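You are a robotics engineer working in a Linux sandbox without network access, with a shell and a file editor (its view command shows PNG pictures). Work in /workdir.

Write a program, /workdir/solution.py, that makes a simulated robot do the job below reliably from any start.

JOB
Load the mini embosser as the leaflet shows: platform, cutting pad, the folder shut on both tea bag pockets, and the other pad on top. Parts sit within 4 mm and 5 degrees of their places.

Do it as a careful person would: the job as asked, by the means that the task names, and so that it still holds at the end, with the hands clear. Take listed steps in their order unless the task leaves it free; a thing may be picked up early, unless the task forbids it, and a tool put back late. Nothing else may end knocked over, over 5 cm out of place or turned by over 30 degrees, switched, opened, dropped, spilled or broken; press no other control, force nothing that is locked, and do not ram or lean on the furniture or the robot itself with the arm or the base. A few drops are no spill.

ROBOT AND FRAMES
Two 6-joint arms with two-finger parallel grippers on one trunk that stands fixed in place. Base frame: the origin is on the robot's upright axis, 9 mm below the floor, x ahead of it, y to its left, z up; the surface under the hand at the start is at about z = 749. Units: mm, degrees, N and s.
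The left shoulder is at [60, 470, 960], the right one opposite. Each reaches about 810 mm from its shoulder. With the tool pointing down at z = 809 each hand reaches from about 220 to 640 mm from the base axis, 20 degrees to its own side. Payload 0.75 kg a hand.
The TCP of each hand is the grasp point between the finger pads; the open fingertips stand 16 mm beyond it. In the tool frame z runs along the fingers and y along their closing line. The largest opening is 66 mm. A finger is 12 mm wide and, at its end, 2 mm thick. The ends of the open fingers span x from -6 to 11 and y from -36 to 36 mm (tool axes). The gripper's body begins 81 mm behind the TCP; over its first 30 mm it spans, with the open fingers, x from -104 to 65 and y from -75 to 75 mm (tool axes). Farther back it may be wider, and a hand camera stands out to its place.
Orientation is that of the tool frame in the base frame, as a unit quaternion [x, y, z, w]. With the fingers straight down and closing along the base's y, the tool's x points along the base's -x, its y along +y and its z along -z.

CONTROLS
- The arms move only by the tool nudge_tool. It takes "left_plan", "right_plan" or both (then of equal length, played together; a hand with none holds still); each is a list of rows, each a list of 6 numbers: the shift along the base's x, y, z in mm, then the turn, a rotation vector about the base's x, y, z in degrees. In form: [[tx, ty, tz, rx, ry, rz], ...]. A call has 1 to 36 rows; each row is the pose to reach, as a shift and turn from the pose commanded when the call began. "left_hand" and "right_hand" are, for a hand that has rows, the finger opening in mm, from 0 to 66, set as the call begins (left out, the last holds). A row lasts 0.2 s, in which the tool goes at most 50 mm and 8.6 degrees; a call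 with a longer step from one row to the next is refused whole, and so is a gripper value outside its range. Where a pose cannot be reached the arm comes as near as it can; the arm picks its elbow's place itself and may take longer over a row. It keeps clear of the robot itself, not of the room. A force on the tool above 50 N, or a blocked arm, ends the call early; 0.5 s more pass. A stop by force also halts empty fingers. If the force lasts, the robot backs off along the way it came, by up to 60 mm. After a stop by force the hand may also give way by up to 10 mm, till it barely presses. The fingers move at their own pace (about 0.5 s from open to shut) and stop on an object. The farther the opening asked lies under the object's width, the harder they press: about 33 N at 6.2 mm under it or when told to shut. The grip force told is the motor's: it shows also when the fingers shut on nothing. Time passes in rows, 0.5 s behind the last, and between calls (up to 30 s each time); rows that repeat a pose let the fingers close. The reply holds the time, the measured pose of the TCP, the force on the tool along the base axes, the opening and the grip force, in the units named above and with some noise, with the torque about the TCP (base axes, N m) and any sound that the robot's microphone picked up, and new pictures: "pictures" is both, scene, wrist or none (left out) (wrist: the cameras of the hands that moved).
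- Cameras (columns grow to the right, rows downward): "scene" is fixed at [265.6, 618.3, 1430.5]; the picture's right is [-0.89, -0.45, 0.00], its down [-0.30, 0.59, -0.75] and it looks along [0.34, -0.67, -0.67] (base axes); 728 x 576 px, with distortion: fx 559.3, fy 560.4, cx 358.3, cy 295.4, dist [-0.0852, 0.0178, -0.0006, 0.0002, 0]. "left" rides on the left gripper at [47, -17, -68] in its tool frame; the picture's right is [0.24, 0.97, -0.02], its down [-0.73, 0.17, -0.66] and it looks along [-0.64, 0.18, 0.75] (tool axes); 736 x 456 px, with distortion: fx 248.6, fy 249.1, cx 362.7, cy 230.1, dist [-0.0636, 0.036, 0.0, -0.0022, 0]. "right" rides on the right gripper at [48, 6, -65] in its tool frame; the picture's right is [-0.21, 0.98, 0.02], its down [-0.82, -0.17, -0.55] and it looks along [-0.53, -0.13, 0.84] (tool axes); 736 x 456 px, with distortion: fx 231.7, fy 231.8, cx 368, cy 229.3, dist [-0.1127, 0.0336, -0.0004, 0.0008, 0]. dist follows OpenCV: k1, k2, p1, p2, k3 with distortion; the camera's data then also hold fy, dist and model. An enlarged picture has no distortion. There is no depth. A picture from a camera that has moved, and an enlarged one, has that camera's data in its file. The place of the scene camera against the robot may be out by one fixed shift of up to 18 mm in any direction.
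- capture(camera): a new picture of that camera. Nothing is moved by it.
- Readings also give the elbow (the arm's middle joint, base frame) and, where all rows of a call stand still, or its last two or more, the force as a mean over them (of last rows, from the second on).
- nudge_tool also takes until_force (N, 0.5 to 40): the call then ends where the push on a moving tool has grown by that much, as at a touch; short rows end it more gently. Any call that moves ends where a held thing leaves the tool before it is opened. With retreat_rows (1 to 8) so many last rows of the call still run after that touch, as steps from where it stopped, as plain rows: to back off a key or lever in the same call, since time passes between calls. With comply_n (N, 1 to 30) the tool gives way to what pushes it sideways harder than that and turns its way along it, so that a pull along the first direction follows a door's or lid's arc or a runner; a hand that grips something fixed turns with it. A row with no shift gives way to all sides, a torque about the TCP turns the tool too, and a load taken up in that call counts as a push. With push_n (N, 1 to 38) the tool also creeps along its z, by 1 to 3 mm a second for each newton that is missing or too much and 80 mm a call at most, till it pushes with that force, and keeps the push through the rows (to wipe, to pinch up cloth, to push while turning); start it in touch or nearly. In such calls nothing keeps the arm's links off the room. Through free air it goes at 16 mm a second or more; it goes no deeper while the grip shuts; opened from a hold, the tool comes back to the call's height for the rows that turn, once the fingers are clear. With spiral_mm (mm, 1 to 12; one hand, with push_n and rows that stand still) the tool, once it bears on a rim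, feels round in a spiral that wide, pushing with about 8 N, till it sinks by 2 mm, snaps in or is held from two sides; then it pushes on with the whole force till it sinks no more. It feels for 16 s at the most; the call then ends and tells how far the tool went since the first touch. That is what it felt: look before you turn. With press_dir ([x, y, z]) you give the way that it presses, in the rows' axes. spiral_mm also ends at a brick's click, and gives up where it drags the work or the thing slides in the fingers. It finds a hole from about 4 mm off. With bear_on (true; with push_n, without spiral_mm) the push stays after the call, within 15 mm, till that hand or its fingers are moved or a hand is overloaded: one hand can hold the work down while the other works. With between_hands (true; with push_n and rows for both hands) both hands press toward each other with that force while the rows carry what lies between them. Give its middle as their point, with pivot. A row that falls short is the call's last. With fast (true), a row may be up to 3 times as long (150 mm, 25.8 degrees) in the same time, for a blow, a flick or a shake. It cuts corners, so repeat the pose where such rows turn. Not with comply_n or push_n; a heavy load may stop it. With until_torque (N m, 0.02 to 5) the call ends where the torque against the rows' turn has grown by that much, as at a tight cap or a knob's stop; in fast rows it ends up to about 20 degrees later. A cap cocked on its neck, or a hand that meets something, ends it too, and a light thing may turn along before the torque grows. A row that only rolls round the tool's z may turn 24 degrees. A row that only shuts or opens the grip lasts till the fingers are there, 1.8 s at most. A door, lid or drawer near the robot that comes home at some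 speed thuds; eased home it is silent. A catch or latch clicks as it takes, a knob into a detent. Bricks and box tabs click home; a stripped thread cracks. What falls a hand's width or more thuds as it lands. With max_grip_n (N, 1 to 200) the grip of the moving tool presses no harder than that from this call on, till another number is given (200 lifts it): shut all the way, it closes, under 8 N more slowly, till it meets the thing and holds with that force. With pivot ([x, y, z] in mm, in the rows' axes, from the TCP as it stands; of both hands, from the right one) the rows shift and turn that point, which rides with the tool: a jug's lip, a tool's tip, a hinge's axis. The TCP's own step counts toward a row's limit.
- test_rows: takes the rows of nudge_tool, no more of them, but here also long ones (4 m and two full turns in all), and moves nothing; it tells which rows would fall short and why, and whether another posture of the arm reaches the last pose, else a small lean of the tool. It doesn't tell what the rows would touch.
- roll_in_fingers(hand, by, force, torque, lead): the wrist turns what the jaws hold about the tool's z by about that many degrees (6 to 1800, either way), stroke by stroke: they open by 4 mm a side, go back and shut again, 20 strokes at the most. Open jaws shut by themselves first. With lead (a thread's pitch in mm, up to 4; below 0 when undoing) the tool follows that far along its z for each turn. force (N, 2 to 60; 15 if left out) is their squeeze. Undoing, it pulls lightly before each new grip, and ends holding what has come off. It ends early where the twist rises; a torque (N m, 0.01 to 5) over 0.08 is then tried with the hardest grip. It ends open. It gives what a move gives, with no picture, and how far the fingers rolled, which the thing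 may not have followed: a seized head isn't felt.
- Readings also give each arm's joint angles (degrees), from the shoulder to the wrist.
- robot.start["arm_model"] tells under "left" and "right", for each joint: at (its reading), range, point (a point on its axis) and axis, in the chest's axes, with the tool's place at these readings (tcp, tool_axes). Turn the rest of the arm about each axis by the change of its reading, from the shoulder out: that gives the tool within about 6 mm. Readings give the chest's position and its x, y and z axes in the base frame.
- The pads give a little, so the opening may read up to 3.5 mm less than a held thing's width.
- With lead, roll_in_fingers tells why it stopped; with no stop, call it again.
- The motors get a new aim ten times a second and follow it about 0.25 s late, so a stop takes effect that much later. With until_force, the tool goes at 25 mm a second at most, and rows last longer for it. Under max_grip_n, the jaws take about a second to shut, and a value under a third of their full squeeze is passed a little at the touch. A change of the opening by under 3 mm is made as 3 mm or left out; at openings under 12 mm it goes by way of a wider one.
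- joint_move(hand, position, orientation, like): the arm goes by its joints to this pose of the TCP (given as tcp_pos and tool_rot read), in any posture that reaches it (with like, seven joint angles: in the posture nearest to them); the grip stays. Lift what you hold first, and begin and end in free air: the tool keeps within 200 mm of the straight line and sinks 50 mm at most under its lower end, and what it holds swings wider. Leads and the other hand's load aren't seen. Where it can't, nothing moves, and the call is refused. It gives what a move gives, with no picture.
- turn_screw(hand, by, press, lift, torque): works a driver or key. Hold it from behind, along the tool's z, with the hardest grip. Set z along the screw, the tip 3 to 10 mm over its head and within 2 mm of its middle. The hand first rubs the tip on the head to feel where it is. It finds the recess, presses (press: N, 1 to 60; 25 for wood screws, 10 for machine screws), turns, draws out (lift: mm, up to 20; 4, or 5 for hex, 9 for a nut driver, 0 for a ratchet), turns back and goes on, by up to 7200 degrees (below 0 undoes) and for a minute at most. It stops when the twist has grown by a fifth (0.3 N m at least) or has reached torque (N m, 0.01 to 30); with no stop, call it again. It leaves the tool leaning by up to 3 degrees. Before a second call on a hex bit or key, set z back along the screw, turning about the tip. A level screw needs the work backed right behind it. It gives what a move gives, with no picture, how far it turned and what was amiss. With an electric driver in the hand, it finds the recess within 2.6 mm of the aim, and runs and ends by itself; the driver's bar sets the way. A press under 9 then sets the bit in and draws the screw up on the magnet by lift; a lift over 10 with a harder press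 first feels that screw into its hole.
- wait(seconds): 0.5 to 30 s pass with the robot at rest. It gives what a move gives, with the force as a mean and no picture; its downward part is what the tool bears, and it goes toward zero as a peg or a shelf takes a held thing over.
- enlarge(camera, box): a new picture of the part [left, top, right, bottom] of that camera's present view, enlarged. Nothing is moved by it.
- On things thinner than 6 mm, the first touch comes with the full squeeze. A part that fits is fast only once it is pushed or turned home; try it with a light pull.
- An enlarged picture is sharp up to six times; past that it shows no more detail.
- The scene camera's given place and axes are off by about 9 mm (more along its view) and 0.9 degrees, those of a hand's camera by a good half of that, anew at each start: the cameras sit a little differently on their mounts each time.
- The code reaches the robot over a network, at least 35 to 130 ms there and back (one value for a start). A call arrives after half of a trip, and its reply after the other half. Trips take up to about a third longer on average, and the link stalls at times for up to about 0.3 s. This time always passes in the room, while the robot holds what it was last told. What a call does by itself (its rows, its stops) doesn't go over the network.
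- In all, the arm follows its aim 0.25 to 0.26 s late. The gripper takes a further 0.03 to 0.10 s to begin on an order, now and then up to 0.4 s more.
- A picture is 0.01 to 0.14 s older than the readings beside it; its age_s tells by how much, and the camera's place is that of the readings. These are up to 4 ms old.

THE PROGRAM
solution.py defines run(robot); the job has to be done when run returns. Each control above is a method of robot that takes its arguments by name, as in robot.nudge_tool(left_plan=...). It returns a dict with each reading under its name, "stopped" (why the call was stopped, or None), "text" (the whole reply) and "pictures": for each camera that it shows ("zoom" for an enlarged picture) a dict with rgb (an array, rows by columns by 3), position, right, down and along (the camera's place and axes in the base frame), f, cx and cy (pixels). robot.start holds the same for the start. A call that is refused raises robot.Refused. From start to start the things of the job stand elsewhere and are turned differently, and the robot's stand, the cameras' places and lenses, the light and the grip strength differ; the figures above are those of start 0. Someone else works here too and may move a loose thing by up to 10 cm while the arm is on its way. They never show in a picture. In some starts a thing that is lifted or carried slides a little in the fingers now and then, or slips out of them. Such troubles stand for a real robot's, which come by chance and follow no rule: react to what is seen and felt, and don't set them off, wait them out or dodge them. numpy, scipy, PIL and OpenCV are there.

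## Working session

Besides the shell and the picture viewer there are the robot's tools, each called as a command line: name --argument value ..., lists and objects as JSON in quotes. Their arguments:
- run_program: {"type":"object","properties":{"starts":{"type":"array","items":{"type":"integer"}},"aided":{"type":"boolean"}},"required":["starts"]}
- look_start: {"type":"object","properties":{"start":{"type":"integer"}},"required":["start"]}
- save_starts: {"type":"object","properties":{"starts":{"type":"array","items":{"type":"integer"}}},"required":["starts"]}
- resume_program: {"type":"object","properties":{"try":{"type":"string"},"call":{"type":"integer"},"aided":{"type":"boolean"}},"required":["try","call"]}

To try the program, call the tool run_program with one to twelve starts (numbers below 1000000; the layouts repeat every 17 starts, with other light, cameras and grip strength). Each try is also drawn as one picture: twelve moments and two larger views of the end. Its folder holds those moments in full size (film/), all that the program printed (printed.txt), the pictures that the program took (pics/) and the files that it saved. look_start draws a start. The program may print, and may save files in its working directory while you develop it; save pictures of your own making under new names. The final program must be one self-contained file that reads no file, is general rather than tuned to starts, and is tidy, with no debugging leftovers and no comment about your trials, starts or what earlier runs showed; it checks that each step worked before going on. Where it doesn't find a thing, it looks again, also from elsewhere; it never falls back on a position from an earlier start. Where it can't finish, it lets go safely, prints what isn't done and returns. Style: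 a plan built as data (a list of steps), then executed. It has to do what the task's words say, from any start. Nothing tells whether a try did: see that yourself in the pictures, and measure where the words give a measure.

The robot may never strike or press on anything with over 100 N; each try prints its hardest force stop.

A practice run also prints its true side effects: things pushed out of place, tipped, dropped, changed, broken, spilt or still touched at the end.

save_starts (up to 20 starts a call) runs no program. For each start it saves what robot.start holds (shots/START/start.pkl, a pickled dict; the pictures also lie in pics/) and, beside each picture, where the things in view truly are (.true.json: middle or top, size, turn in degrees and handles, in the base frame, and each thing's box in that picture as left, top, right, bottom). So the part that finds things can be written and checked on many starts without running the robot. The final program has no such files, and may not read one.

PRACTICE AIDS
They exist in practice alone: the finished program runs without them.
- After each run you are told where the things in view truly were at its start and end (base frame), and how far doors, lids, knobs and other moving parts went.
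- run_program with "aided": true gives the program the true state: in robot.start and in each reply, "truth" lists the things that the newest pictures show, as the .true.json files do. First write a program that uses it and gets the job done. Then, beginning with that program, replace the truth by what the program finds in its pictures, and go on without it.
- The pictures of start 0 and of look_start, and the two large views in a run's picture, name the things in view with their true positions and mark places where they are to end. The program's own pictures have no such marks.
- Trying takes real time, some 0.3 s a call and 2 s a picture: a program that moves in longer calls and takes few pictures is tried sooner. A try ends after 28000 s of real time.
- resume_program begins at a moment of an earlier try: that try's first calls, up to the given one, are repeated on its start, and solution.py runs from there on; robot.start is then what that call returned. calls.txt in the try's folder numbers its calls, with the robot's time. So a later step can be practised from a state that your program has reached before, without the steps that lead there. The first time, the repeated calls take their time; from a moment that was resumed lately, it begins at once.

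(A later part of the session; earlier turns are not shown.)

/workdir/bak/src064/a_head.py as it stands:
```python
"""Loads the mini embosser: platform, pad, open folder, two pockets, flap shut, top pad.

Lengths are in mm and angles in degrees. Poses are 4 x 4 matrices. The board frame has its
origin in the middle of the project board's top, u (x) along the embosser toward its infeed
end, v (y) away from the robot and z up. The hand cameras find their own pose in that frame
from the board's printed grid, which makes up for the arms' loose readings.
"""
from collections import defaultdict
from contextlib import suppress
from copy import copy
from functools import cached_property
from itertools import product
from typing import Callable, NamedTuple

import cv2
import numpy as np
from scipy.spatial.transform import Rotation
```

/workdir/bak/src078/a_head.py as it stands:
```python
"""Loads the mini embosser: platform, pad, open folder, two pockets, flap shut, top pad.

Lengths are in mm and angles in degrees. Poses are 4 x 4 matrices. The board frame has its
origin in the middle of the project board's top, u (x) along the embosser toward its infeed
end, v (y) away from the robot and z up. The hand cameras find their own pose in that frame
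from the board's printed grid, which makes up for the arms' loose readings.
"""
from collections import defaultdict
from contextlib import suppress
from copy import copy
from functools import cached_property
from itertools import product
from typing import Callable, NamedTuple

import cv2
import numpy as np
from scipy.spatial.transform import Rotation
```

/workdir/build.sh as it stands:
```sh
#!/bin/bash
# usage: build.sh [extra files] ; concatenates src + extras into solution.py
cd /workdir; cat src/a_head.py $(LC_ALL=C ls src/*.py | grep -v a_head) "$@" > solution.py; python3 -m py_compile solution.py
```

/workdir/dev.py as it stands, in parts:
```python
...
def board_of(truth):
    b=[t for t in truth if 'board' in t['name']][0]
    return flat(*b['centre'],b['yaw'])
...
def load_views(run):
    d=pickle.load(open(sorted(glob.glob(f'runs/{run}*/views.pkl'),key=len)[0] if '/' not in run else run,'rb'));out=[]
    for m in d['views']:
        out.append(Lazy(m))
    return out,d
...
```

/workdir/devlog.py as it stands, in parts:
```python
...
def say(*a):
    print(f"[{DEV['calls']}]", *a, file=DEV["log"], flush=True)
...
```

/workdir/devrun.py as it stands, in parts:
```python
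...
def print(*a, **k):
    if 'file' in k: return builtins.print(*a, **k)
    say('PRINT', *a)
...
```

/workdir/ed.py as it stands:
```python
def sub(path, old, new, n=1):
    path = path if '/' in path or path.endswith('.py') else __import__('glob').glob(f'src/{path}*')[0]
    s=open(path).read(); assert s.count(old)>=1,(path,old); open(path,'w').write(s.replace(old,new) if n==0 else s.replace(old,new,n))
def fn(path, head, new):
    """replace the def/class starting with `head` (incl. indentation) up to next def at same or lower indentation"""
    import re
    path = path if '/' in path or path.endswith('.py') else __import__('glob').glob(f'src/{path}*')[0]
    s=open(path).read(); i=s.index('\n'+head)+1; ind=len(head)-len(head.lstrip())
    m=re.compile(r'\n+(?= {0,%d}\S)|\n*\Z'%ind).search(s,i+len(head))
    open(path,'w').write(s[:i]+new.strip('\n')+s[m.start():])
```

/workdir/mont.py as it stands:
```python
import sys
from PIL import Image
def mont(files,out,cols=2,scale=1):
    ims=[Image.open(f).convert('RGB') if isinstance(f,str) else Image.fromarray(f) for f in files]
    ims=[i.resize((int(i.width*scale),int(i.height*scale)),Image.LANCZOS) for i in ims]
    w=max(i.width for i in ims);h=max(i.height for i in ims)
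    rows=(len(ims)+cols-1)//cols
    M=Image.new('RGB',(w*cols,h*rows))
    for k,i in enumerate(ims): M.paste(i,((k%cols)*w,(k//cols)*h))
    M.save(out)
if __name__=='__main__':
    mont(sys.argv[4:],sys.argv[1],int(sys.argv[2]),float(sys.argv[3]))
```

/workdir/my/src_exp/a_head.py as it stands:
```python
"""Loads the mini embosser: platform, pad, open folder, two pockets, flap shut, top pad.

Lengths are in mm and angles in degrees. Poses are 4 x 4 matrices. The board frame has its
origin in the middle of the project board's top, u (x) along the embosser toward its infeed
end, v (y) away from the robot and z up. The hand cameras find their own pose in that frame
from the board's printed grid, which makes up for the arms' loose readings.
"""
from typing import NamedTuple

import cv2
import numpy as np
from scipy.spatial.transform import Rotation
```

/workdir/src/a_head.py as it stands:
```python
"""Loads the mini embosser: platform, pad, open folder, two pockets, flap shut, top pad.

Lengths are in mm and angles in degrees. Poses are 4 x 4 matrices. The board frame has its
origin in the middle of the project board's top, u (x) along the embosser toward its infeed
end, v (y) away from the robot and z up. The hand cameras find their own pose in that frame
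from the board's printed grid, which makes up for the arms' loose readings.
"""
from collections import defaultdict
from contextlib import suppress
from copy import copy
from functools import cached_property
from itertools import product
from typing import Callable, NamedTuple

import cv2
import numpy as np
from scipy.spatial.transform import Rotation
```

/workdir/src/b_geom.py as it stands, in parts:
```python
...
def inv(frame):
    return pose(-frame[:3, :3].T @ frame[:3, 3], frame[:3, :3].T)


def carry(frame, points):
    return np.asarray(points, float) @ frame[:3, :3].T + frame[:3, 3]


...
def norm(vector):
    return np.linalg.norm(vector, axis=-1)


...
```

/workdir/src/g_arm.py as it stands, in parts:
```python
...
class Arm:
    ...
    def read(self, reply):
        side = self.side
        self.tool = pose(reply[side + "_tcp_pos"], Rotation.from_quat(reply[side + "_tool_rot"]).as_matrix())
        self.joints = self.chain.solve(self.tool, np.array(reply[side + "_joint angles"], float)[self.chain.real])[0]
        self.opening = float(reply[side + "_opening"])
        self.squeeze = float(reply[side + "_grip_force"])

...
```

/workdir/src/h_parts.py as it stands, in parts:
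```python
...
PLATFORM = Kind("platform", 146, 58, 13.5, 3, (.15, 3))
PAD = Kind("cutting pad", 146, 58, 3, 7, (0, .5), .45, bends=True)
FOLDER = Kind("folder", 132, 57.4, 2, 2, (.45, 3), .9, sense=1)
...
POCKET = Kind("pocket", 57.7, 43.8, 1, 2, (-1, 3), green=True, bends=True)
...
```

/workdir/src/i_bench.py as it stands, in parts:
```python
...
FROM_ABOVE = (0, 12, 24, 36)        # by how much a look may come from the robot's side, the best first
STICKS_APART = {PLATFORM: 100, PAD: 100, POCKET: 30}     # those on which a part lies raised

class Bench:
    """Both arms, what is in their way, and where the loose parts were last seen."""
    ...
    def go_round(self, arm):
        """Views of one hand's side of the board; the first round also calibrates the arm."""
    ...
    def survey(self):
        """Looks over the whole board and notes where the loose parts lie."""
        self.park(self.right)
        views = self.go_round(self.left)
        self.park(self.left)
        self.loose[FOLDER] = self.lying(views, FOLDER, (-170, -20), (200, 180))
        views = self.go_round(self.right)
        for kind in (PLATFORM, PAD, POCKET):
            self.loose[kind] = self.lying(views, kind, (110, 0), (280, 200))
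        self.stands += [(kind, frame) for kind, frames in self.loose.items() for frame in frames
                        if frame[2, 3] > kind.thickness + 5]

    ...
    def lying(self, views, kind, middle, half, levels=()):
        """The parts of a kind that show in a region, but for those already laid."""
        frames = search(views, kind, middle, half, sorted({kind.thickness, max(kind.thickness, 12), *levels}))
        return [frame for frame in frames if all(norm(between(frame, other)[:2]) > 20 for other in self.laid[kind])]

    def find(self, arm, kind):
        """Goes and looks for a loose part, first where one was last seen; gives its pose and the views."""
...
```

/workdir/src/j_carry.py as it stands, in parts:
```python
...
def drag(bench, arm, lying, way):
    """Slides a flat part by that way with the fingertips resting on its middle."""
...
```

run_program --starts '[100,102,105,108,109,112,103,104,110,111,113,114]' --aided true

```text
start 100: the program ran to its end; ended at 128 s after 33 calls; force stops 0; side effects: none; picture: runs/080_start100/film.png
truly, at the start (base frame, mm): mini platform middle [622.0, -311.0, 757.0], turned -168.0 degrees; mini cutting pad middle [475.0, -256.0, 762.0], turned -90.0 degrees; mini embossing folder middle [347.0, 195.0, 763.0], turned 106.0 degrees; small tea bag pocket middle [358.0, 37.0, 761.0], turned -84.0 degrees; small tea bag pocket middle [356.0, -52.0, 759.0], turned -75.0 degrees; mini cutting pad middle [372.0, -258.0, 762.0], turned -88.0 degrees; mini folder flap middle [293.0, 179.0, 763.0], turned to 180.0 degrees (shut 0.0, open 180.0); grey project board middle [469.0, -36.0, 750.0], turned -89.0 degrees; mini crank middle [522.0, 56.0, 816.0], turned to -0.0 degrees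 (shut 0.0, open 360.0); mini embosser middle [543.0, 27.0, 799.0], turned -89.0 degrees
truly, at the end (base frame, mm): mini platform middle [622.0, -311.0, 757.0], turned -168.0 degrees; mini cutting pad middle [475.0, -256.0, 762.0], turned -90.0 degrees; mini embossing folder middle [370.0, 204.0, 763.0], turned 107.0 degrees; small tea bag pocket middle [359.0, 57.0, 761.0], turned -97.0 degrees; small tea bag pocket middle [356.0, -52.0, 759.0], turned -75.0 degrees; mini cutting pad middle [372.0, -258.0, 762.0], turned -88.0 degrees; mini folder flap middle [315.0, 188.0, 763.0], turned to 180.0 degrees (shut 0.0, open 180.0); mini crank middle [522.0, 56.0, 816.0], turned to -0.1 degrees (shut 0.0, open 360.0); mini embosser middle [543.0, 27.0, 799.0], turned -89.0 degrees; grey project board middle [469.0, -36.0, 750.0], turned -89.0 degrees; leaflet middle [773.0, -14.0, 871.0], turned -80.0 degrees
truly, parts that move: mini folder flap turns from 0 (shut) to 180 (open) degrees: 180 at the start, 180 to 180 on the way, 180 at the end; mini crank turns from 0 (shut) to 360 (open) degrees: -0 at the start, -0.1 to -0 on the way, -0.1 at the end; mini roller turns from 0 (shut) to 360 (open) degrees: -0 at the start, -0.1 to -0 on the way, -0.1 at the end

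start 102: the program ran to its end; ended at 194 s after 45 calls; force stops 0; side effects: mini folder on the floor; picture: runs/080_start102/film.png
truly, at the start (base frame, mm): mini platform middle [603.0, -328.0, 768.0], turned 96.0 degrees; mini cutting pad middle [505.0, -263.0, 772.0], turned -89.0 degrees; mini embossing folder middle [374.0, 188.0, 774.0], turned 93.0 degrees; small tea bag pocket middle [384.0, 29.0, 771.0], turned -83.0 degrees; small tea bag pocket middle [387.0, -86.0, 771.0], turned -91.0 degrees; mini cutting pad middle [402.0, -266.0, 772.0], turned -88.0 degrees; mini folder flap middle [317.0, 185.0, 774.0], turned to 180.0 degrees (shut 0.0, open 180.0); mini crank middle [548.0, 50.0, 827.0], turned to -0.0 degrees (shut 0.0, open 360.0); mini embosser middle [570.0, 21.0, 810.0], turned -88.0 degrees; mini roller middle [569.0, 44.0, 780.0], turned to -0.0 degrees (shut 0.0, open 360.0); grey project board middle [496.0, -43.0, 761.0], turned -88.0 degrees
truly, at the end (base frame, mm): mini platform middle [603.0, -328.0, 768.0], turned 96.0 degrees; mini cutting pad middle [505.0, -263.0, 772.0], turned -89.0 degrees; small tea bag pocket middle [384.0, 29.0, 771.0], turned -83.0 degrees; small tea bag pocket middle [385.0, -67.0, 771.0], turned -78.0 degrees; mini cutting pad middle [402.0, -266.0, 772.0], turned -88.0 degrees; grey project board middle [496.0, -43.0, 761.0], turned -88.0 degrees; mini crank middle [548.0, 50.0, 827.0], turned to -0.0 degrees (shut 0.0, open 360.0); mini embosser middle [570.0, 21.0, 810.0], turned -88.0 degrees
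truly, parts that move: mini folder flap turns from 0 (shut) to 180 (open) degrees: 180 at the start, 180 to 180 on the way, 180 at the end; mini crank turns from 0 (shut) to 360 (open) degrees: -0 at the start, -0 to -0 on the way, -0 at the end; mini roller turns from 0 (shut) to 360 (open) degrees: -0 at the start, -0 to -0 on the way, -0 at the end

start 105: the program ran to its end; ended at 123 s after 31 calls; force stops 0; side effects: none; picture: runs/080_start105/film.png
truly, at the start (base frame, mm): mini platform middle [569.0, -313.0, 755.0], turned 99.0 degrees; mini cutting pad middle [479.0, -320.0, 760.0], turned -88.0 degrees; mini embossing folder middle [339.0, 125.0, 761.0], turned 92.0 degrees; small tea bag pocket middle [349.0, -32.0, 759.0], turned -82.0 degrees; small tea bag pocket middle [356.0, -147.0, 759.0], turned -90.0 degrees; mini cutting pad middle [376.0, -326.0, 760.0], turned -86.0 degrees; mini folder flap middle [282.0, 123.0, 761.0], turned to 180.0 degrees (shut 0.0, open 180.0); mini crank middle [512.0, -6.0, 814.0], turned to -0.0 degrees (shut 0.0, open 360.0); mini embosser middle [535.0, -34.0, 797.0], turned -87.0 degrees; mini roller middle [533.0, -12.0, 767.0], turned to -0.0 degrees (shut 0.0, open 360.0); grey project board middle [463.0, -101.0, 748.0], turned -87.0 degrees
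truly, at the end (base frame, mm): mini platform middle [569.0, -313.0, 755.0], turned 99.0 degrees; mini cutting pad middle [479.0, -320.0, 760.0], turned -88.0 degrees; mini embossing folder middle [357.0, 129.0, 761.0], turned 93.0 degrees; small tea bag pocket middle [345.0, -17.0, 759.0], turned -68.0 degrees; small tea bag pocket middle [353.0, -132.0, 759.0], turned -80.0 degrees; mini cutting pad middle [376.0, -326.0, 760.0], turned -86.0 degrees; mini folder flap middle [300.0, 126.0, 761.0], turned to 180.0 degrees (shut 0.0, open 180.0); grey project board middle [463.0, -101.0, 748.0], turned -87.0 degrees; mini embosser middle [535.0, -34.0, 797.0], turned -87.0 degrees; mini crank middle [512.0, -6.0, 814.0], turned to -0.0 degrees (shut 0.0, open 360.0); mini roller middle [533.0, -12.0, 767.0], turned to -0.0 degrees (shut 0.0, open 360.0); leaflet middle [771.0, 14.0, 869.0], turned -101.0 degrees
truly, parts that move: mini folder flap turns from 0 (shut) to 180 (open) degrees: 180 at the start, 180 to 180 on the way, 180 at the end; mini crank turns from 0 (shut) to 360 (open) degrees: -0 at the start, -0 to -0 on the way, -0 at the end; mini roller turns from 0 (shut) to 360 (open) degrees: -0 at the start, -0 to -0 on the way, -0 at the end

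start 108: the program ran to its end; ended at 140 s after 40 calls; force stops 0; side effects: none; picture: runs/080_start108/film.png
truly, at the start (base frame, mm): mini platform middle [502.0, -410.0, 758.0], turned 81.0 degrees; mini cutting pad middle [417.0, -393.0, 763.0], turned -97.0 degrees; mini embossing folder middle [351.0, 73.0, 764.0], turned 84.0 degrees; small tea bag pocket middle [336.0, -88.0, 762.0], turned -91.0 degrees; small tea bag pocket middle [324.0, -202.0, 762.0], turned -99.0 degrees; mini cutting pad middle [315.0, -382.0, 763.0], turned -95.0 degrees; mini folder flap middle [295.0, 78.0, 764.0], turned to 180.0 degrees (shut 0.0, open 180.0); mini crank middle [501.0, -88.0, 817.0], turned to -0.0 degrees (shut 0.0, open 360.0); grey project board middle [437.0, -174.0, 751.0], turned -96.0 degrees; mini embosser middle [518.0, -120.0, 800.0], turned -96.0 degrees; mini roller middle [521.0, -97.0, 770.0], turned to -0.0 degrees (shut 0.0, open 360.0)
truly, at the end (base frame, mm): mini platform middle [502.0, -410.0, 758.0], turned 81.0 degrees; mini cutting pad middle [417.0, -393.0, 763.0], turned -97.0 degrees; mini embossing folder middle [376.0, 72.0, 764.0], turned 85.0 degrees; small tea bag pocket middle [336.0, -88.0, 762.0], turned -91.0 degrees; small tea bag pocket middle [324.0, -202.0, 762.0], turned -99.0 degrees; mini cutting pad middle [315.0, -382.0, 763.0], turned -95.0 degrees; mini folder flap middle [320.0, 76.0, 764.0], turned to 180.0 degrees (shut 0.0, open 180.0); grey project board middle [437.0, -174.0, 751.0], turned -96.0 degrees; mini crank middle [501.0, -88.0, 817.0], turned to -0.1 degrees (shut 0.0, open 360.0); mini embosser middle [518.0, -120.0, 800.0], turned -96.0 degrees; mini roller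 middle [521.0, -97.0, 770.0], turned to -0.1 degrees (shut 0.0, open 360.0); leaflet middle [762.0, -121.0, 872.0], turned -90.0 degrees
truly, parts that move: mini folder flap turns from 0 (shut) to 180 (open) degrees: 180 at the start, 180 to 180 on the way, 180 at the end; mini crank turns from 0 (shut) to 360 (open) degrees: -0 at the start, -0.1 to -0 on the way, -0.1 at the end; mini roller turns from 0 (shut) to 360 (open) degrees: -0 at the start, -0.1 to -0 on the way, -0.1 at the end

start 109: the program ran to its end; ended at 123 s after 33 calls; force stops 0; side effects: none; picture: runs/080_start109/film.png
truly, at the start (base frame, mm): mini platform middle [566.0, -318.0, 758.0], turned 80.0 degrees; mini cutting pad middle [480.0, -308.0, 763.0], turned -93.0 degrees; mini embossing folder middle [379.0, 147.0, 765.0], turned 91.0 degrees; small tea bag pocket middle [378.0, -9.0, 762.0], turned -87.0 degrees; small tea bag pocket middle [374.0, -124.0, 762.0], turned -95.0 degrees; mini cutting pad middle [377.0, -304.0, 763.0], turned -91.0 degrees; mini folder flap middle [322.0, 147.0, 765.0], turned to 180.0 degrees (shut 0.0, open 180.0); mini crank middle [543.0, 2.0, 818.0], turned to -0.0 degrees (shut 0.0, open 360.0); mini embosser middle [563.0, -28.0, 800.0], turned -92.0 degrees; mini roller middle [563.0, -6.0, 771.0], turned to -0.0 degrees (shut 0.0, open 360.0); grey project board middle [485.0, -88.0, 751.0], turned -92.0 degrees
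truly, at the end (base frame, mm): mini platform middle [566.0, -318.0, 758.0], turned 80.0 degrees; mini cutting pad middle [480.0, -308.0, 763.0], turned -93.0 degrees; mini embossing folder middle [402.0, 154.0, 765.0], turned 92.0 degrees; small tea bag pocket middle [382.0, 22.0, 759.0], turned -103.0 degrees; small tea bag pocket middle [374.0, -124.0, 762.0], turned -95.0 degrees; mini cutting pad middle [377.0, -304.0, 763.0], turned -91.0 degrees; mini folder flap middle [345.0, 152.0, 765.0], turned to 180.0 degrees (shut 0.0, open 180.0); grey project board middle [485.0, -88.0, 751.0], turned -92.0 degrees; mini crank middle [543.0, 2.0, 818.0], turned to -0.1 degrees (shut 0.0, open 360.0); mini embosser middle [563.0, -28.0, 800.0], turned -92.0 degrees; mini roller middle [563.0, -6.0, 771.0], turned to -0.1 degrees (shut 0.0, open 360.0); leaflet middle [802.0, -32.0, 872.0], turned -97.0 degrees
truly, parts that move: mini folder flap turns from 0 (shut) to 180 (open) degrees: 180 at the start, 180 to 180 on the way, 180 at the end; mini crank turns from 0 (shut) to 360 (open) degrees: -0 at the start, -0.1 to -0 on the way, -0.1 at the end; mini roller turns from 0 (shut) to 360 (open) degrees: -0 at the start, -0.1 to -0 on the way, -0.1 at the end

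start 112: the program ran to its end; ended at 124 s after 32 calls; force stops 0; side effects: none; picture: runs/080_start112/film.png
truly, at the start (base frame, mm): mini platform middle [619.0, -229.0, 758.0], turned 84.0 degrees; mini cutting pad middle [526.0, -232.0, 763.0], turned -86.0 degrees; mini embossing folder middle [374.0, 211.0, 765.0], turned 86.0 degrees; small tea bag pocket middle [389.0, 53.0, 762.0], turned -80.0 degrees; small tea bag pocket middle [398.0, -62.0, 762.0], turned -88.0 degrees; mini cutting pad middle [423.0, -241.0, 763.0], turned -84.0 degrees; grey project board middle [505.0, -13.0, 751.0], turned -85.0 degrees; mini folder flap middle [317.0, 215.0, 765.0], turned to 180.0 degrees (shut 0.0, open 180.0); mini crank middle [551.0, 83.0, 818.0], turned to -0.0 degrees (shut 0.0, open 360.0); mini embosser middle [574.0, 55.0, 800.0], turned -85.0 degrees; mini roller middle [572.0, 78.0, 771.0], turned to -0.0 degrees (shut 0.0, open 360.0)
truly, at the end (base frame, mm): mini platform middle [619.0, -229.0, 758.0], turned 84.0 degrees; mini cutting pad middle [526.0, -232.0, 763.0], turned -86.0 degrees; mini embossing folder middle [391.0, 214.0, 765.0], turned 86.0 degrees; small tea bag pocket middle [389.0, 53.0, 762.0], turned -80.0 degrees; small tea bag pocket middle [398.0, -62.0, 762.0], turned -88.0 degrees; mini cutting pad middle [423.0, -241.0, 763.0], turned -84.0 degrees; mini folder flap middle [335.0, 218.0, 765.0], turned to 180.0 degrees (shut 0.0, open 180.0); grey project board middle [505.0, -13.0, 751.0], turned -85.0 degrees; mini embosser middle [574.0, 55.0, 800.0], turned -85.0 degrees; leaflet middle [787.0, 131.0, 872.0], turned -89.0 degrees
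truly, parts that move: mini folder flap turns from 0 (shut) to 180 (open) degrees: 180 at the start, 180 to 180 on the way, 180 at the end; mini crank turns from 0 (shut) to 360 (open) degrees: -0 at the start, -0 to -0 on the way, -0 at the end; mini roller turns from 0 (shut) to 360 (open) degrees: -0 at the start, -0 to -0 on the way, -0 at the end

start 103: the program ran to its end; ended at 111 s after 23 calls; force stops 0; side effects: none; picture: runs/080_start103/film.png
truly, at the start (base frame, mm): mini platform middle [488.0, -397.0, 752.0], turned -93.0 degrees; mini cutting pad middle [387.0, -361.0, 757.0], turned -94.0 degrees; mini embossing folder middle [292.0, 102.0, 758.0], turned -89.0 degrees; small tea bag pocket middle [291.0, -60.0, 756.0], turned -88.0 degrees; small tea bag pocket middle [284.0, -175.0, 756.0], turned -96.0 degrees; mini cutting pad middle [284.0, -355.0, 757.0], turned -92.0 degrees; mini crank middle [455.0, -53.0, 811.0], turned to -0.0 degrees (shut 0.0, open 360.0); mini folder flap middle [349.0, 103.0, 758.0], turned to 180.0 degrees (shut 0.0, open 180.0); mini embosser middle [475.0, -83.0, 794.0], turned -93.0 degrees; mini roller middle [476.0, -61.0, 764.0], turned to -0.0 degrees (shut 0.0, open 360.0); grey project board middle [396.0, -141.0, 745.0], turned -93.0 degrees; leaflet middle [700.0, -87.0, 866.0], turned -103.0 degrees
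truly, at the end (base frame, mm): mini platform middle [488.0, -397.0, 752.0], turned -93.0 degrees; mini cutting pad middle [387.0, -361.0, 757.0], turned -94.0 degrees; mini embossing folder middle [292.0, 102.0, 758.0], turned -89.0 degrees; small tea bag pocket middle [291.0, -60.0, 756.0], turned -88.0 degrees; small tea bag pocket middle [284.0, -175.0, 756.0], turned -96.0 degrees; mini cutting pad middle [284.0, -355.0, 757.0], turned -92.0 degrees; mini folder flap middle [349.0, 103.0, 758.0], turned to 180.0 degrees (shut 0.0, open 180.0); grey project board middle [396.0, -141.0, 745.0], turned -93.0 degrees; mini crank middle [455.0, -53.0, 811.0], turned to -0.0 degrees (shut 0.0, open 360.0); mini roller middle [476.0, -61.0, 764.0], turned to -0.0 degrees (shut 0.0, open 360.0); mini embosser middle [475.0, -83.0, 794.0], turned -93.0 degrees; leaflet middle [700.0, -87.0, 866.0], turned -103.0 degrees
truly, parts that move: mini crank turns from 0 (shut) to 360 (open) degrees: -0 at the start, -0 to -0 on the way, -0 at the end; mini folder flap turns from 0 (shut) to 180 (open) degrees: 180 at the start, 180 to 180 on the way, 180 at the end; mini roller turns from 0 (shut) to 360 (open) degrees: -0 at the start, -0 to -0 on the way, -0 at the end

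start 104: the program ran to its end; ended at 123 s after 31 calls; force stops 0; side effects: none; picture: runs/080_start104/film.png
truly, at the start (base frame, mm): mini platform middle [612.0, -231.0, 758.0], turned 86.0 degrees; mini cutting pad middle [499.0, -276.0, 763.0], turned -84.0 degrees; mini embossing folder middle [332.0, 167.0, 764.0], turned 94.0 degrees; small tea bag pocket middle [353.0, 5.0, 762.0], turned -78.0 degrees; small tea bag pocket middle [366.0, -110.0, 762.0], turned -86.0 degrees; mini cutting pad middle [397.0, -287.0, 763.0], turned -82.0 degrees; mini folder flap middle [275.0, 163.0, 764.0], turned to 180.0 degrees (shut 0.0, open 180.0); mini crank middle [514.0, 40.0, 818.0], turned to -0.0 degrees (shut 0.0, open 360.0); mini embosser middle [538.0, 13.0, 800.0], turned -83.0 degrees; grey project board middle [471.0, -57.0, 751.0], turned -83.0 degrees
truly, at the end (base frame, mm): mini platform middle [612.0, -231.0, 758.0], turned 86.0 degrees; mini cutting pad middle [499.0, -276.0, 763.0], turned -84.0 degrees; mini embossing folder middle [354.0, 168.0, 764.0], turned 94.0 degrees; small tea bag pocket middle [352.0, 21.0, 762.0], turned -90.0 degrees; small tea bag pocket middle [366.0, -110.0, 762.0], turned -86.0 degrees; mini cutting pad middle [397.0, -287.0, 763.0], turned -82.0 degrees; mini folder flap middle [298.0, 164.0, 764.0], turned to 180.0 degrees (shut 0.0, open 180.0); grey project board middle [471.0, -57.0, 751.0], turned -83.0 degrees; leaflet middle [745.0, -4.0, 872.0], turned -81.0 degrees; mini embosser middle [538.0, 13.0, 800.0], turned -83.0 degrees; mini roller middle [536.0, 36.0, 771.0], turned to -0.0 degrees (shut 0.0, open 360.0); mini crank middle [514.0, 40.0, 818.0], turned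 to -0.0 degrees (shut 0.0, open 360.0)
truly, parts that move: mini folder flap turns from 0 (shut) to 180 (open) degrees: 180 at the start, 180 to 180 on the way, 180 at the end; mini crank turns from 0 (shut) to 360 (open) degrees: -0 at the start, -0 to -0 on the way, -0 at the end; mini roller turns from 0 (shut) to 360 (open) degrees: -0 at the start, -0 to -0 on the way, -0 at the end

start 110: the program ran to its end; ended at 120 s after 30 calls; force stops 0; side effects: none; picture: runs/080_start110/film.png
truly, at the start (base frame, mm): mini platform middle [656.0, -372.0, 762.0], turned -68.0 degrees; mini cutting pad middle [506.0, -302.0, 767.0], turned -89.0 degrees; mini embossing folder middle [368.0, 149.0, 769.0], turned -102.0 degrees; small tea bag pocket middle [383.0, -11.0, 766.0], turned -83.0 degrees; small tea bag pocket middle [387.0, -126.0, 766.0], turned -91.0 degrees; mini cutting pad middle [403.0, -306.0, 767.0], turned -87.0 degrees; mini folder flap middle [424.0, 137.0, 769.0], turned to 180.0 degrees (shut 0.0, open 180.0); mini crank middle [546.0, 11.0, 822.0], turned to -0.0 degrees (shut 0.0, open 360.0); grey project board middle [495.0, -82.0, 756.0], turned -88.0 degrees; mini embosser middle [568.0, -18.0, 805.0], turned -88.0 degrees; mini roller middle [567.0, 5.0, 775.0], turned to -0.0 degrees (shut 0.0, open 360.0)
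truly, at the end (base frame, mm): mini platform middle [656.0, -372.0, 762.0], turned -68.0 degrees; mini cutting pad middle [506.0, -302.0, 767.0], turned -89.0 degrees; mini embossing folder middle [367.0, 156.0, 769.0], turned -102.0 degrees; small tea bag pocket middle [383.0, -11.0, 766.0], turned -83.0 degrees; small tea bag pocket middle [387.0, -126.0, 766.0], turned -91.0 degrees; mini cutting pad middle [403.0, -306.0, 767.0], turned -87.0 degrees; mini folder flap middle [423.0, 144.0, 769.0], turned to 180.0 degrees (shut 0.0, open 180.0); mini embosser middle [568.0, -18.0, 805.0], turned -88.0 degrees; leaflet middle [809.0, -63.0, 876.0], turned -84.0 degrees; grey project board middle [495.0, -82.0, 756.0], turned -88.0 degrees
truly, parts that move: mini folder flap turns from 0 (shut) to 180 (open) degrees: 180 at the start, 180 to 180 on the way, 180 at the end; mini crank turns from 0 (shut) to 360 (open) degrees: -0 at the start, -0 to -0 on the way, -0 at the end; mini roller turns from 0 (shut) to 360 (open) degrees: -0 at the start, -0 to -0 on the way, -0 at the end

start 111: the program ran to its end; ended at 126 s after 31 calls; force stops 0; side effects: none; picture: runs/080_start111/film.png
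truly, at the start (base frame, mm): mini platform middle [518.0, -455.0, 760.0], turned -59.0 degrees; mini cutting pad middle [405.0, -338.0, 765.0], turned -97.0 degrees; mini embossing folder middle [333.0, 125.0, 767.0], turned -99.0 degrees; small tea bag pocket middle [323.0, -33.0, 764.0], turned -91.0 degrees; small tea bag pocket middle [312.0, -147.0, 764.0], turned -99.0 degrees; mini cutting pad middle [303.0, -327.0, 765.0], turned -95.0 degrees; mini crank middle [488.0, -33.0, 820.0], turned to -0.0 degrees (shut 0.0, open 360.0); mini folder flap middle [389.0, 116.0, 767.0], turned to 180.0 degrees (shut 0.0, open 180.0); mini embosser middle [506.0, -64.0, 803.0], turned -96.0 degrees; mini roller middle [508.0, -42.0, 773.0], turned to -0.0 degrees (shut 0.0, open 360.0); grey project board middle [425.0, -119.0, 754.0], turned -96.0 degrees; leaflet middle [732.0, -68.0, 874.0], turned -88.0 degrees
truly, at the end (base frame, mm): mini platform middle [518.0, -455.0, 760.0], turned -59.0 degrees; mini cutting pad middle [405.0, -338.0, 765.0], turned -97.0 degrees; mini embossing folder middle [333.0, 132.0, 767.0], turned -99.0 degrees; small tea bag pocket middle [323.0, -33.0, 764.0], turned -91.0 degrees; small tea bag pocket middle [312.0, -147.0, 764.0], turned -99.0 degrees; mini cutting pad middle [303.0, -327.0, 765.0], turned -95.0 degrees; mini folder flap middle [389.0, 123.0, 767.0], turned to 180.0 degrees (shut 0.0, open 180.0); mini crank middle [488.0, -33.0, 820.0], turned to -0.0 degrees (shut 0.0, open 360.0); mini roller middle [508.0, -42.0, 773.0], turned to -0.0 degrees (shut 0.0, open 360.0); mini embosser middle [506.0, -64.0, 803.0], turned -96.0 degrees; grey project board middle [425.0, -119.0, 754.0], turned -96.0 degrees
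truly, parts that move: mini crank turns from 0 (shut) to 360 (open) degrees: -0 at the start, -0 to -0 on the way, -0 at the end; mini folder flap turns from 0 (shut) to 180 (open) degrees: 180 at the start, 180 to 180 on the way, 180 at the end; mini roller turns from 0 (shut) to 360 (open) degrees: -0 at the start, -0 to -0 on the way, -0 at the end

start 113: the program ran to its end; ended at 144 s after 43 calls; force stops 0; side effects: none; picture: runs/080_start113/film.png
truly, at the start (base frame, mm): mini platform middle [534.0, -356.0, 752.0], turned 89.0 degrees; mini cutting pad middle [450.0, -351.0, 757.0], turned -94.0 degrees; mini embossing folder middle [359.0, 108.0, 759.0], turned 96.0 degrees; small tea bag pocket middle [354.0, -50.0, 756.0], turned -88.0 degrees; small tea bag pocket middle [347.0, -165.0, 756.0], turned -96.0 degrees; mini cutting pad middle [347.0, -345.0, 757.0], turned -92.0 degrees; grey project board middle [460.0, -131.0, 745.0], turned -93.0 degrees; mini folder flap middle [303.0, 102.0, 759.0], turned to 180.0 degrees (shut 0.0, open 180.0); mini crank middle [519.0, -42.0, 812.0], turned to -0.0 degrees (shut 0.0, open 360.0); mini embosser middle [538.0, -73.0, 794.0], turned -93.0 degrees; mini roller middle [539.0, -50.0, 765.0], turned to -0.0 degrees (shut 0.0, open 360.0); leaflet middle [762.0, -123.0, 866.0], turned -101.0 degrees
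truly, at the end (base frame, mm): mini platform middle [534.0, -356.0, 752.0], turned 89.0 degrees; mini cutting pad middle [450.0, -351.0, 757.0], turned -94.0 degrees; mini embossing folder middle [386.0, 113.0, 759.0], turned 97.0 degrees; small tea bag pocket middle [351.0, -36.0, 756.0], turned -78.0 degrees; small tea bag pocket middle [347.0, -165.0, 756.0], turned -96.0 degrees; mini cutting pad middle [347.0, -345.0, 757.0], turned -92.0 degrees; mini folder flap middle [330.0, 106.0, 759.0], turned to 180.0 degrees (shut 0.0, open 180.0); grey project board middle [460.0, -131.0, 745.0], turned -93.0 degrees; mini crank middle [519.0, -42.0, 812.0], turned to -0.1 degrees (shut 0.0, open 360.0); mini embosser middle [538.0, -73.0, 794.0], turned -93.0 degrees; mini roller middle [539.0, -50.0, 765.0], turned to -0.1 degrees (shut 0.0, open 360.0); leaflet middle [762.0, -123.0, 866.0], turned -101.0 degrees
truly, parts that move: mini folder flap turns from 0 (shut) to 180 (open) degrees: 180 at the start, 180 to 180 on the way, 180 at the end; mini crank turns from 0 (shut) to 360 (open) degrees: -0 at the start, -0.1 to -0 on the way, -0.1 at the end; mini roller turns from 0 (shut) to 360 (open) degrees: -0 at the start, -0.1 to -0 on the way, -0.1 at the end

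start 114: the program ran to its end; ended at 106 s after 23 calls; force stops 0; side effects: none; picture: runs/080_start114/film.png
truly, at the start (base frame, mm): mini platform middle [595.0, -225.0, 763.0], turned 81.0 degrees; mini cutting pad middle [506.0, -286.0, 768.0], turned -86.0 degrees; mini embossing folder middle [349.0, 158.0, 769.0], turned -85.0 degrees; small tea bag pocket middle [368.0, -1.0, 767.0], turned -80.0 degrees; small tea bag pocket middle [378.0, -116.0, 767.0], turned -88.0 degrees; mini cutting pad middle [403.0, -294.0, 768.0], turned -84.0 degrees; mini folder flap middle [405.0, 162.0, 769.0], turned to 180.0 degrees (shut 0.0, open 180.0); mini crank middle [530.0, 29.0, 822.0], turned to -0.0 degrees (shut 0.0, open 360.0); mini embosser middle [554.0, 2.0, 805.0], turned -85.0 degrees; mini roller middle [552.0, 24.0, 775.0], turned to -0.0 degrees (shut 0.0, open 360.0); grey project board middle [484.0, -67.0, 756.0], turned -85.0 degrees
truly, at the end (base frame, mm): mini platform middle [595.0, -225.0, 763.0], turned 81.0 degrees; mini cutting pad middle [506.0, -286.0, 768.0], turned -86.0 degrees; mini embossing folder middle [349.0, 158.0, 769.0], turned -85.0 degrees; small tea bag pocket middle [368.0, -1.0, 767.0], turned -80.0 degrees; small tea bag pocket middle [378.0, -116.0, 767.0], turned -88.0 degrees; mini cutting pad middle [403.0, -294.0, 768.0], turned -84.0 degrees; mini folder flap middle [405.0, 162.0, 769.0], turned to 180.0 degrees (shut 0.0, open 180.0); grey project board middle [484.0, -67.0, 756.0], turned -85.0 degrees; mini embosser middle [554.0, 2.0, 805.0], turned -85.0 degrees; mini roller middle [552.0, 24.0, 775.0], turned to -0.0 degrees (shut 0.0, open 360.0); mini crank middle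 [530.0, 29.0, 822.0], turned to -0.0 degrees (shut 0.0, open 360.0); leaflet middle [787.0, -2.0, 877.0], turned -80.0 degrees
truly, parts that move: mini folder flap turns from 0 (shut) to 180 (open) degrees: 180 at the start, 180 to 180 on the way, 180 at the end; mini crank turns from 0 (shut) to 360 (open) degrees: -0 at the start, -0 to -0 on the way, -0 at the end; mini roller turns from 0 (shut) to 360 (open) degrees: -0 at the start, -0 to -0 on the way, -0 at the end
```

```bash
cd /workdir; cut -c1-200 runs/080_start103/dev.txt | head; cut -c1-200 runs/080_start102/dev.txt | head -20; sed -n '/^def inside/,/^def /p' src/b_geom.py
```

```text
[23] Traceback (most recent call last):
  File "solution.py", line 2160, in dev_run
    try: body(Logged(robot))
         ~~~~^^^^^^^^^^^^^^^
  File "solution.py", line 2121, in run
    steps[0].carry_out(bench)
    ~~~~~~~~~~~~~~~~~~^^^^^^^
  File "solution.py", line 2095, in carry_out
    work_at(bench, self)
    ~~~~~~~^^^^^^^^^^^^^
[24] slid [-235.  -116.8   14.1] -178.2 t0 [-4. 34.] TRUE[-236. -117.   26.] -179.0 t25 
[25] !! None ['heard: thud']
[44] PRINT Stopped, as no folder is to be seen. Not done: the folder made safe from tipping; the platform on the embosser's bed; a cutting pad on the platform; the open folder on the pad; the inner po
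[45] cpu 48.93534483
def inside(points, box, margin=0.0):
    return ((points > np.array(box[0]) - margin) & (points < np.array(box[1]) + margin)).all(-1)


def hidden(eye, points, boxes):
```

```bash
cd /workdir && cut -c1-200 runs/080_start103/dev.txt | sed -n 11,28p; cat > t_g.py <<'EOF'
from dev import *
V,d=load_views(sys.argv[1]);a,b=map(int,sys.argv[2:4]);side=sys.argv[4];B=inv(board_of(d['start']['truth']))
for c,n,r in d['replies']:
    if a<=c<=b and side+'_tcp_pos' in r: print(c,'%.1f'%r['t'],carry(B,r[side+'_tcp_pos']).round(1),r[side+'_opening'],np.round(r[side+'_force']),[l for l in r['text'].splitlines() if 'hear' in l],*[(carry(B,t['centre']).round().tolist(),t.get('tilt'),t.get('now')) for t in r['truth'] if sys.argv[5] in t['name']])
EOF
python3 t_g.py 080_start102 16 26 left folder; grep slid runs/072_start102/dev.txt | head -3
```

```text
  File "solution.py", line 2202, in g
    r = f(*a, **k); after(r, *a); return r
  File "solution.py", line 2057, in work_at
    step.act(bench, on_board)
    ~~~~~~~~^^^^^^^^^^^^^^^^^
  File "solution.py", line 1627, in lay
    way = choose_way(bench, kind, lying, step.place)
  File "solution.py", line 1549, in choose_way
    room = lying[2, 3] - bench.floor_under(kind, lying, first)
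                         ~~~~~~~~~~~~~~~~~^^^^^^^^^^^^^^^^^^^^
  File "solution.py", line 1318, in floor_under
    over_sticks = (np.abs(along - STICKS_APART[other] / 2) < 18) & (across < other.width / 2)
                                  ~~~~~~~~~~~~^^^^^^^
KeyError: Kind(name='folder', length=132, width=57.4, thickness=2, corner=2, shade=(0.45, 3), opacity=0.9, sense=1, green=False, bends=False)

[23] PRINT                         ~~~~~~~~~~~~~~~~~^^^^^^^^^^^^^^^^^^^^
  File "solution.py", line 1318, in floor_under
    over_sticks = (np.abs(along - STICKS_APART[other] / 2) < 18) & (across < other.width / 2)
16 66.1 [-344.9  -62.7  203.3] 65.9 [-2.  1. -8.] [] ([-235.0, -114.0, 13.0], 0, None) ([-234.0, -171.0, 13.0], None, 180.0)
17 68.8 [-344.9  -62.7  203.3] 65.9 [-3.  1. -8.] [] ([-235.0, -114.0, 13.0], 0, None) ([-234.0, -171.0, 13.0], None, 180.0)
18 72.3 [-344.9  -62.7  203.4] 65.9 [-2.  2. -8.] [] ([-235.0, -114.0, 13.0], 0, None) ([-234.0, -171.0, 13.0], None, 180.0)
19 91.3 [-274.7 -105.2   81.4] 65.9 [ 4. -0.  4.] [] ([-235.0, -114.0, 13.0], 0, None) ([-234.0, -171.0, 13.0], None, 180.0)
20 94.5 [-258.9 -105.2   60.5] 12.0 [-10.   6.   2.] [] ([-235.0, -114.0, 13.0], 0, None) ([-234.0, -171.0, 13.0], None, 180.0)
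21 96.3 [-249.  -103.8   39.9] 12.0 [-10.   6.   3.] [] ([-235.0, -114.0, 13.0], 0, None) ([-234.0, -171.0, 13.0], None, 180.0)
22 97.9 [-247.1 -103.2   33.9] 12.0 [-4.  3.  4.] [] ([-235.0, -114.0, 13.0], 0, None) ([-234.0, -171.0, 13.0], None, 180.0)
23 101.5 [-251.8  -70.6   33. ] 12.0 [-11.   4.   3.] [] ([-236.0, -113.0, 13.0], 0, None) ([-234.0, -170.0, 13.0], None, 180.0)
24 103.5 [-262.9  -72.7   56. ] 12.0 [10. -6. -7.] [] ([-236.0, -117.0, 26.0], 25, None) ([-235.0, -168.0, 2.0], None, 180.0)
25 105.2 [-277.2 -108.4   79.9] 65.9 [11. -5. -6.] ['heard: thud'] ([-244.0, -198.0, -730.0], 17, None)
26 108.2 [-236.1 -106.2  101.4] 65.9 [-0.  2. -6.] [] ([-247.0, -196.0, -751.0], 0, None)
[25] slid [-235.1 -116.9   14.2] -178.2 t0 [-4. 34.] TRUE[-238. -102.   13.] -178.0 t0 
[34] slid [-237.5 -105.2   14.1] -177.6 t0 [-2. 22.] TRUE[-238.  -83.   13.] -177.0 t0 
```

```bash
cd /workdir && cat > t_dr2.py <<'EOF'
from dev import *
import re
for p in sys.argv[1:]:
  for r_ in sorted(glob.glob(f'runs/{p}*/dev.txt')):
    txt=open(r_).read();ms=re.findall(r'\[(\d+)\] slid \[([^\]]*)\] \S+ t\d+ \[([^\]]*)\]',txt)
    if not ms: continue
    d=pickle.load(open(r_[:-7]+'views.pkl','rb'));B=inv(board_of(d['start']['truth']));R={c:r for c,n,r in d['replies']}
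    for c,at,way in ms:
        c=int(c);k=c
        while R[k-1]['left_opening']<14:k-=1
        P=[carry(B,R[i]['left_tcp_pos']) for i in range(k,c+1)]
        f=lambda i:[carry(B,t['centre']) for t in R[i]['truth'] if 'embossing folder' in t['name']][0]
        way=np.array(way.split(),float)
        if norm(way)>12: print(r_[5:-8],way,'got',(f(c)-f(k))[:2].round(),'z',' '.join('%.1f'%(p[2]-P[1][2]+4)+'*'*int(norm(p[:2]-P[1][:2])>9) for p in P[1:-1]))
EOF
python3 t_dr2.py 060 064 072 080
```

```text
064_start76 [-243.5 -118.4   15.1] got [-1.  0.] z 4.0 -2.5 -2.7 -2.9
064_start76 [-243.5 -118.1   15.2] got [0. 0.] z 4.0 -2.6 -2.8 -3.2 -3.5 -2.8
064_start76 [-243.6 -118.2   15.3] got [-1.  0.] z 4.0 -2.6 -3.4 -3.0 -3.2 -3.3
064_start77 [-239.6 -115.7   14.9] got [-6.  1.] z 4.0 -2.6 -2.8 -2.5
064_start79 [-241.6  -83.6   14.5] got [-4. 14.] z 4.0 -2.6 -2.6* -2.7* -2.6*
064_start79 [-241.7  -83.6   14.3] got [-3. 13.] z 4.0 -3.0 -3.3* -3.3* -2.8*
064_start82 [-244.1  -84.1   14.4] got [-9. 16.] z 4.0 -2.2 -2.2* -2.5*
064_start82 [-244.3  -84.2   14.4] got [-6.  9.] z 4.0 -2.8 -3.1* -3.4* -3.3* -3.4*
064_start83 [-244.2  -84.2   15.1] got [-10.  33.] z 4.0 -4.4 -4.5* -4.8* -4.4*
064_start85 [-239.4  -83.2   14.3] got [-2. 23.] z 4.0 -1.8 -1.4* -1.4* -1.0* -1.1*
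064_start95 [-238.1  -83.6   14.4] got [-3. 26.] z 4.0 2.9 -3.5 -3.7* -3.8* -3.8* -3.9* -4.0*
064_start99 [-244.   -84.1   14.5] got [-11.  27.] z 4.0 -3.1 -3.0* -3.1* -3.2* -3.3*
064_start99 [-244.5  -84.2   14.2] got [-4.  6.] z 4.0 -2.9 -3.2 -3.3 -3.5
072_start100 [-11.  35.] got [-4. 15.] z 4.0 -1.5 -1.6* -1.5*
072_start100 [-8. 20.] got [-6. 18.] z 4.0 2.0 -2.6 -2.6* -2.6* -2.6* -2.8* -2.8*
072_start102 [-4. 34.] got [-3. 12.] z 4.0 -2.7 -2.9* -2.7*
072_start102 [-2. 22.] got [-0. 19.] z 4.0 -3.3 -3.0* -3.0* -3.0* -3.1*
072_start104 [ 0. 29.] got [ 3. 22.] z 4.0 1.9 -1.3 -1.4* -1.4* -1.4*
072_start106 [-7. 29.] got [-5. 17.] z 4.0 -2.3 -2.5* -2.4* -2.5* -2.5*
072_start108 [-2. 29.] got [-1. 15.] z 4.0 -1.9 -2.5* -2.6* -2.5* -2.2* -2.2*
072_start112 [-4. 29.] got [-2. 16.] z 4.0 2.7 -3.4 -3.3* -3.4* -3.4* -3.4*
080_start100 [-12.  35.] got [-9. 23.] z 4.0 -1.3 -1.5* -1.5* -1.6* -1.6*
080_start102 [-4. 34.] got [-1. -3.] z 4.0 -2.0 -2.9*
080_start104 [ 0. 30.] got [ 2. 22.] z 4.0 -2.5 -2.6* -2.9* -2.6*
080_start105 [-6. 29.] got [-3. 18.] z 4.0 -1.8 -1.9* -2.0* -2.1*
080_start108 [-3. 29.] got [-0. 14.] z 4.0 -1.7 -2.1* -2.0* -2.0*
080_start108 [-2. 15.] got [-1. 11.] z 4.0 -1.0 -1.4* -1.4* -1.4*
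080_start109 [-8. 33.] got [-8. 23.] z 4.0 -2.4 -2.8* -3.3* -3.3* -3.2* -2.9*
080_start112 [-4. 29.] got [-2. 17.] z 4.0 -2.7 -2.8* -3.1* -3.2* -2.9*
080_start113 [-8. 31.] got [-5. 19.] z 4.0 1.3 -2.7 -2.9* -2.8* -2.9*
080_start113 [-4. 13.] got [-1.  8.] z 4.0 -1.5 -1.6* -1.8* -1.3* -1.6* -1.6* -1.5*
```

```bash
cd /workdir && python3 - <<'EOF'
from ed import *
sub('i_', '''        self.stands += [(kind, frame) for kind, frames in self.loose.items() for frame in frames
                        if frame[2, 3] > kind.thickness + 5]''', '''        self.stands += [(kind, frame) for kind in STICKS_APART for frame in self.loose[kind]
                        if frame[2, 3] > kind.thickness + 5]''')
sub('i_', "{PLATFORM: 100, PAD: 100, POCKET: 30}", "{PAD: 100, FOLDER: 90, POCKET: 30}")
EOF
cat > my/h.py <<'EOF'

def resumed(robot):
    global PRESS
    bench = Bench(robot)
    bench.loose[FOLDER] = bench.lying(bench.go_round(bench.left), FOLDER, (-170, -20), (200, 180))
    for PRESS, way in ((7, 30), (3, 15), (3, -15), (5, 15), (5, -15), (7, 15), (7, -15), (10, 15), (10, -15)):
        folder, _ = bench.find(bench.left, FOLDER)
        say('PRESS', PRESS)
        drag(bench, bench.left, folder, (0, way))
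RESUME = 'x'
EOF
./build.sh devlog.py devrun.py my/h.py
```

```text
(no output)
```

run_program --starts '[102]' --aided true

```text
start 102: the program ran to its end; ended at 221 s after 102 calls; force stops 0; side effects: none; picture: runs/081_start102/film.png
truly, at the start (base frame, mm): mini platform middle [603.0, -328.0, 768.0], turned 96.0 degrees; mini cutting pad middle [505.0, -263.0, 772.0], turned -89.0 degrees; mini embossing folder middle [374.0, 188.0, 774.0], turned 93.0 degrees; small tea bag pocket middle [384.0, 29.0, 771.0], turned -83.0 degrees; small tea bag pocket middle [387.0, -86.0, 771.0], turned -91.0 degrees; mini cutting pad middle [402.0, -266.0, 772.0], turned -88.0 degrees; mini folder flap middle [317.0, 185.0, 774.0], turned to 180.0 degrees (shut 0.0, open 180.0); mini crank middle [548.0, 50.0, 827.0], turned to -0.0 degrees (shut 0.0, open 360.0); mini embosser middle [570.0, 21.0, 810.0], turned -88.0 degrees; mini roller middle [569.0, 44.0, 780.0], turned to -0.0 degrees (shut 0.0, open 360.0); grey project board middle [496.0, -43.0, 761.0], turned -88.0 degrees
truly, at the end (base frame, mm): mini platform middle [603.0, -328.0, 768.0], turned 96.0 degrees; mini cutting pad middle [505.0, -263.0, 772.0], turned -89.0 degrees; mini embossing folder middle [406.0, 186.0, 774.0], turned 97.0 degrees; small tea bag pocket middle [385.0, 50.0, 771.0], turned -97.0 degrees; small tea bag pocket middle [384.0, -65.0, 771.0], turned -78.0 degrees; mini cutting pad middle [402.0, -266.0, 772.0], turned -88.0 degrees; mini folder flap middle [350.0, 179.0, 774.0], turned to 180.0 degrees (shut 0.0, open 180.0); mini crank middle [548.0, 50.0, 827.0], turned to -0.5 degrees (shut 0.0, open 360.0); mini roller middle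 [569.0, 44.0, 780.0], turned to -0.5 degrees (shut 0.0, open 360.0); mini embosser middle [570.0, 21.0, 810.0], turned -88.0 degrees; grey project board middle [496.0, -43.0, 761.0], turned -88.0 degrees; leaflet middle [797.0, 34.0, 881.0], turned -90.0 degrees
truly, parts that move: mini folder flap turns from 0 (shut) to 180 (open) degrees: 180 at the start, 179.9 to 180 on the way, 180 at the end; mini crank turns from 0 (shut) to 360 (open) degrees: -0 at the start, -0.5 to -0 on the way, -0.5 at the end; mini roller turns from 0 (shut) to 360 (open) degrees: -0 at the start, -0.5 to -0 on the way, -0.5 at the end
```

```bash
cd /workdir && python3 t_dr2.py 081; tail -5 runs/081_start102/dev.txt | cut -c1-150
```

```text
081_start102 [ 0. 30.] got [-1. 29.] z 4.0 -3.6 -3.0* -3.0* -3.6* -3.4* -3.5*
081_start102 [ 0. 15.] got [0. 9.] z 4.0 1.9 -3.3 -3.0* -3.1* -3.1* -2.8* -3.6* -3.6*
081_start102 [  0. -15.] got [ -0. -12.] z 4.0 -2.9 -2.6* -3.7* -3.7* -3.2* -3.7*
081_start102 [ 0. 15.] got [ 1. 15.] z 4.0 -2.0 -1.8* -2.0* -2.2* -2.2* -2.2* -2.1*
081_start102 [  0. -15.] got [  2. -14.] z 4.0 -2.9 -3.3* -4.1* -4.2* -4.0* -4.0*
081_start102 [ 0. 15.] got [ 2. 15.] z 4.0 0.7 -4.9 -4.8* -4.9* -5.0* -5.2* -5.2* -5.1*
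081_start102 [  0. -15.] got [ -0. -13.] z 4.0 -2.3 -2.5 -3.1* -3.3* -3.4*
081_start102 [ 0. 15.] got [-1. 16.] z 4.0 -3.1 -3.0* -3.4* -3.3* -3.2* -3.3* -3.6*
081_start102 [  0. -15.] got [  3. -13.] z 4.0 -3.3 -3.4 -4.3 -4.5* -4.5*
[83] PRESS 10
[93] slid [-232.7  -88.2   14.3] -175.7 t0 [ 0 15] TRUE[-235.  -69.   13.] -176.0 t0 
[94] PRESS 10
[102] slid [-234.3  -71.8   14.1] -175.3 t0 [  0 -15] TRUE[-232.  -82.   13.] -175.0 t0 
[102] cpu 16.623561041
```

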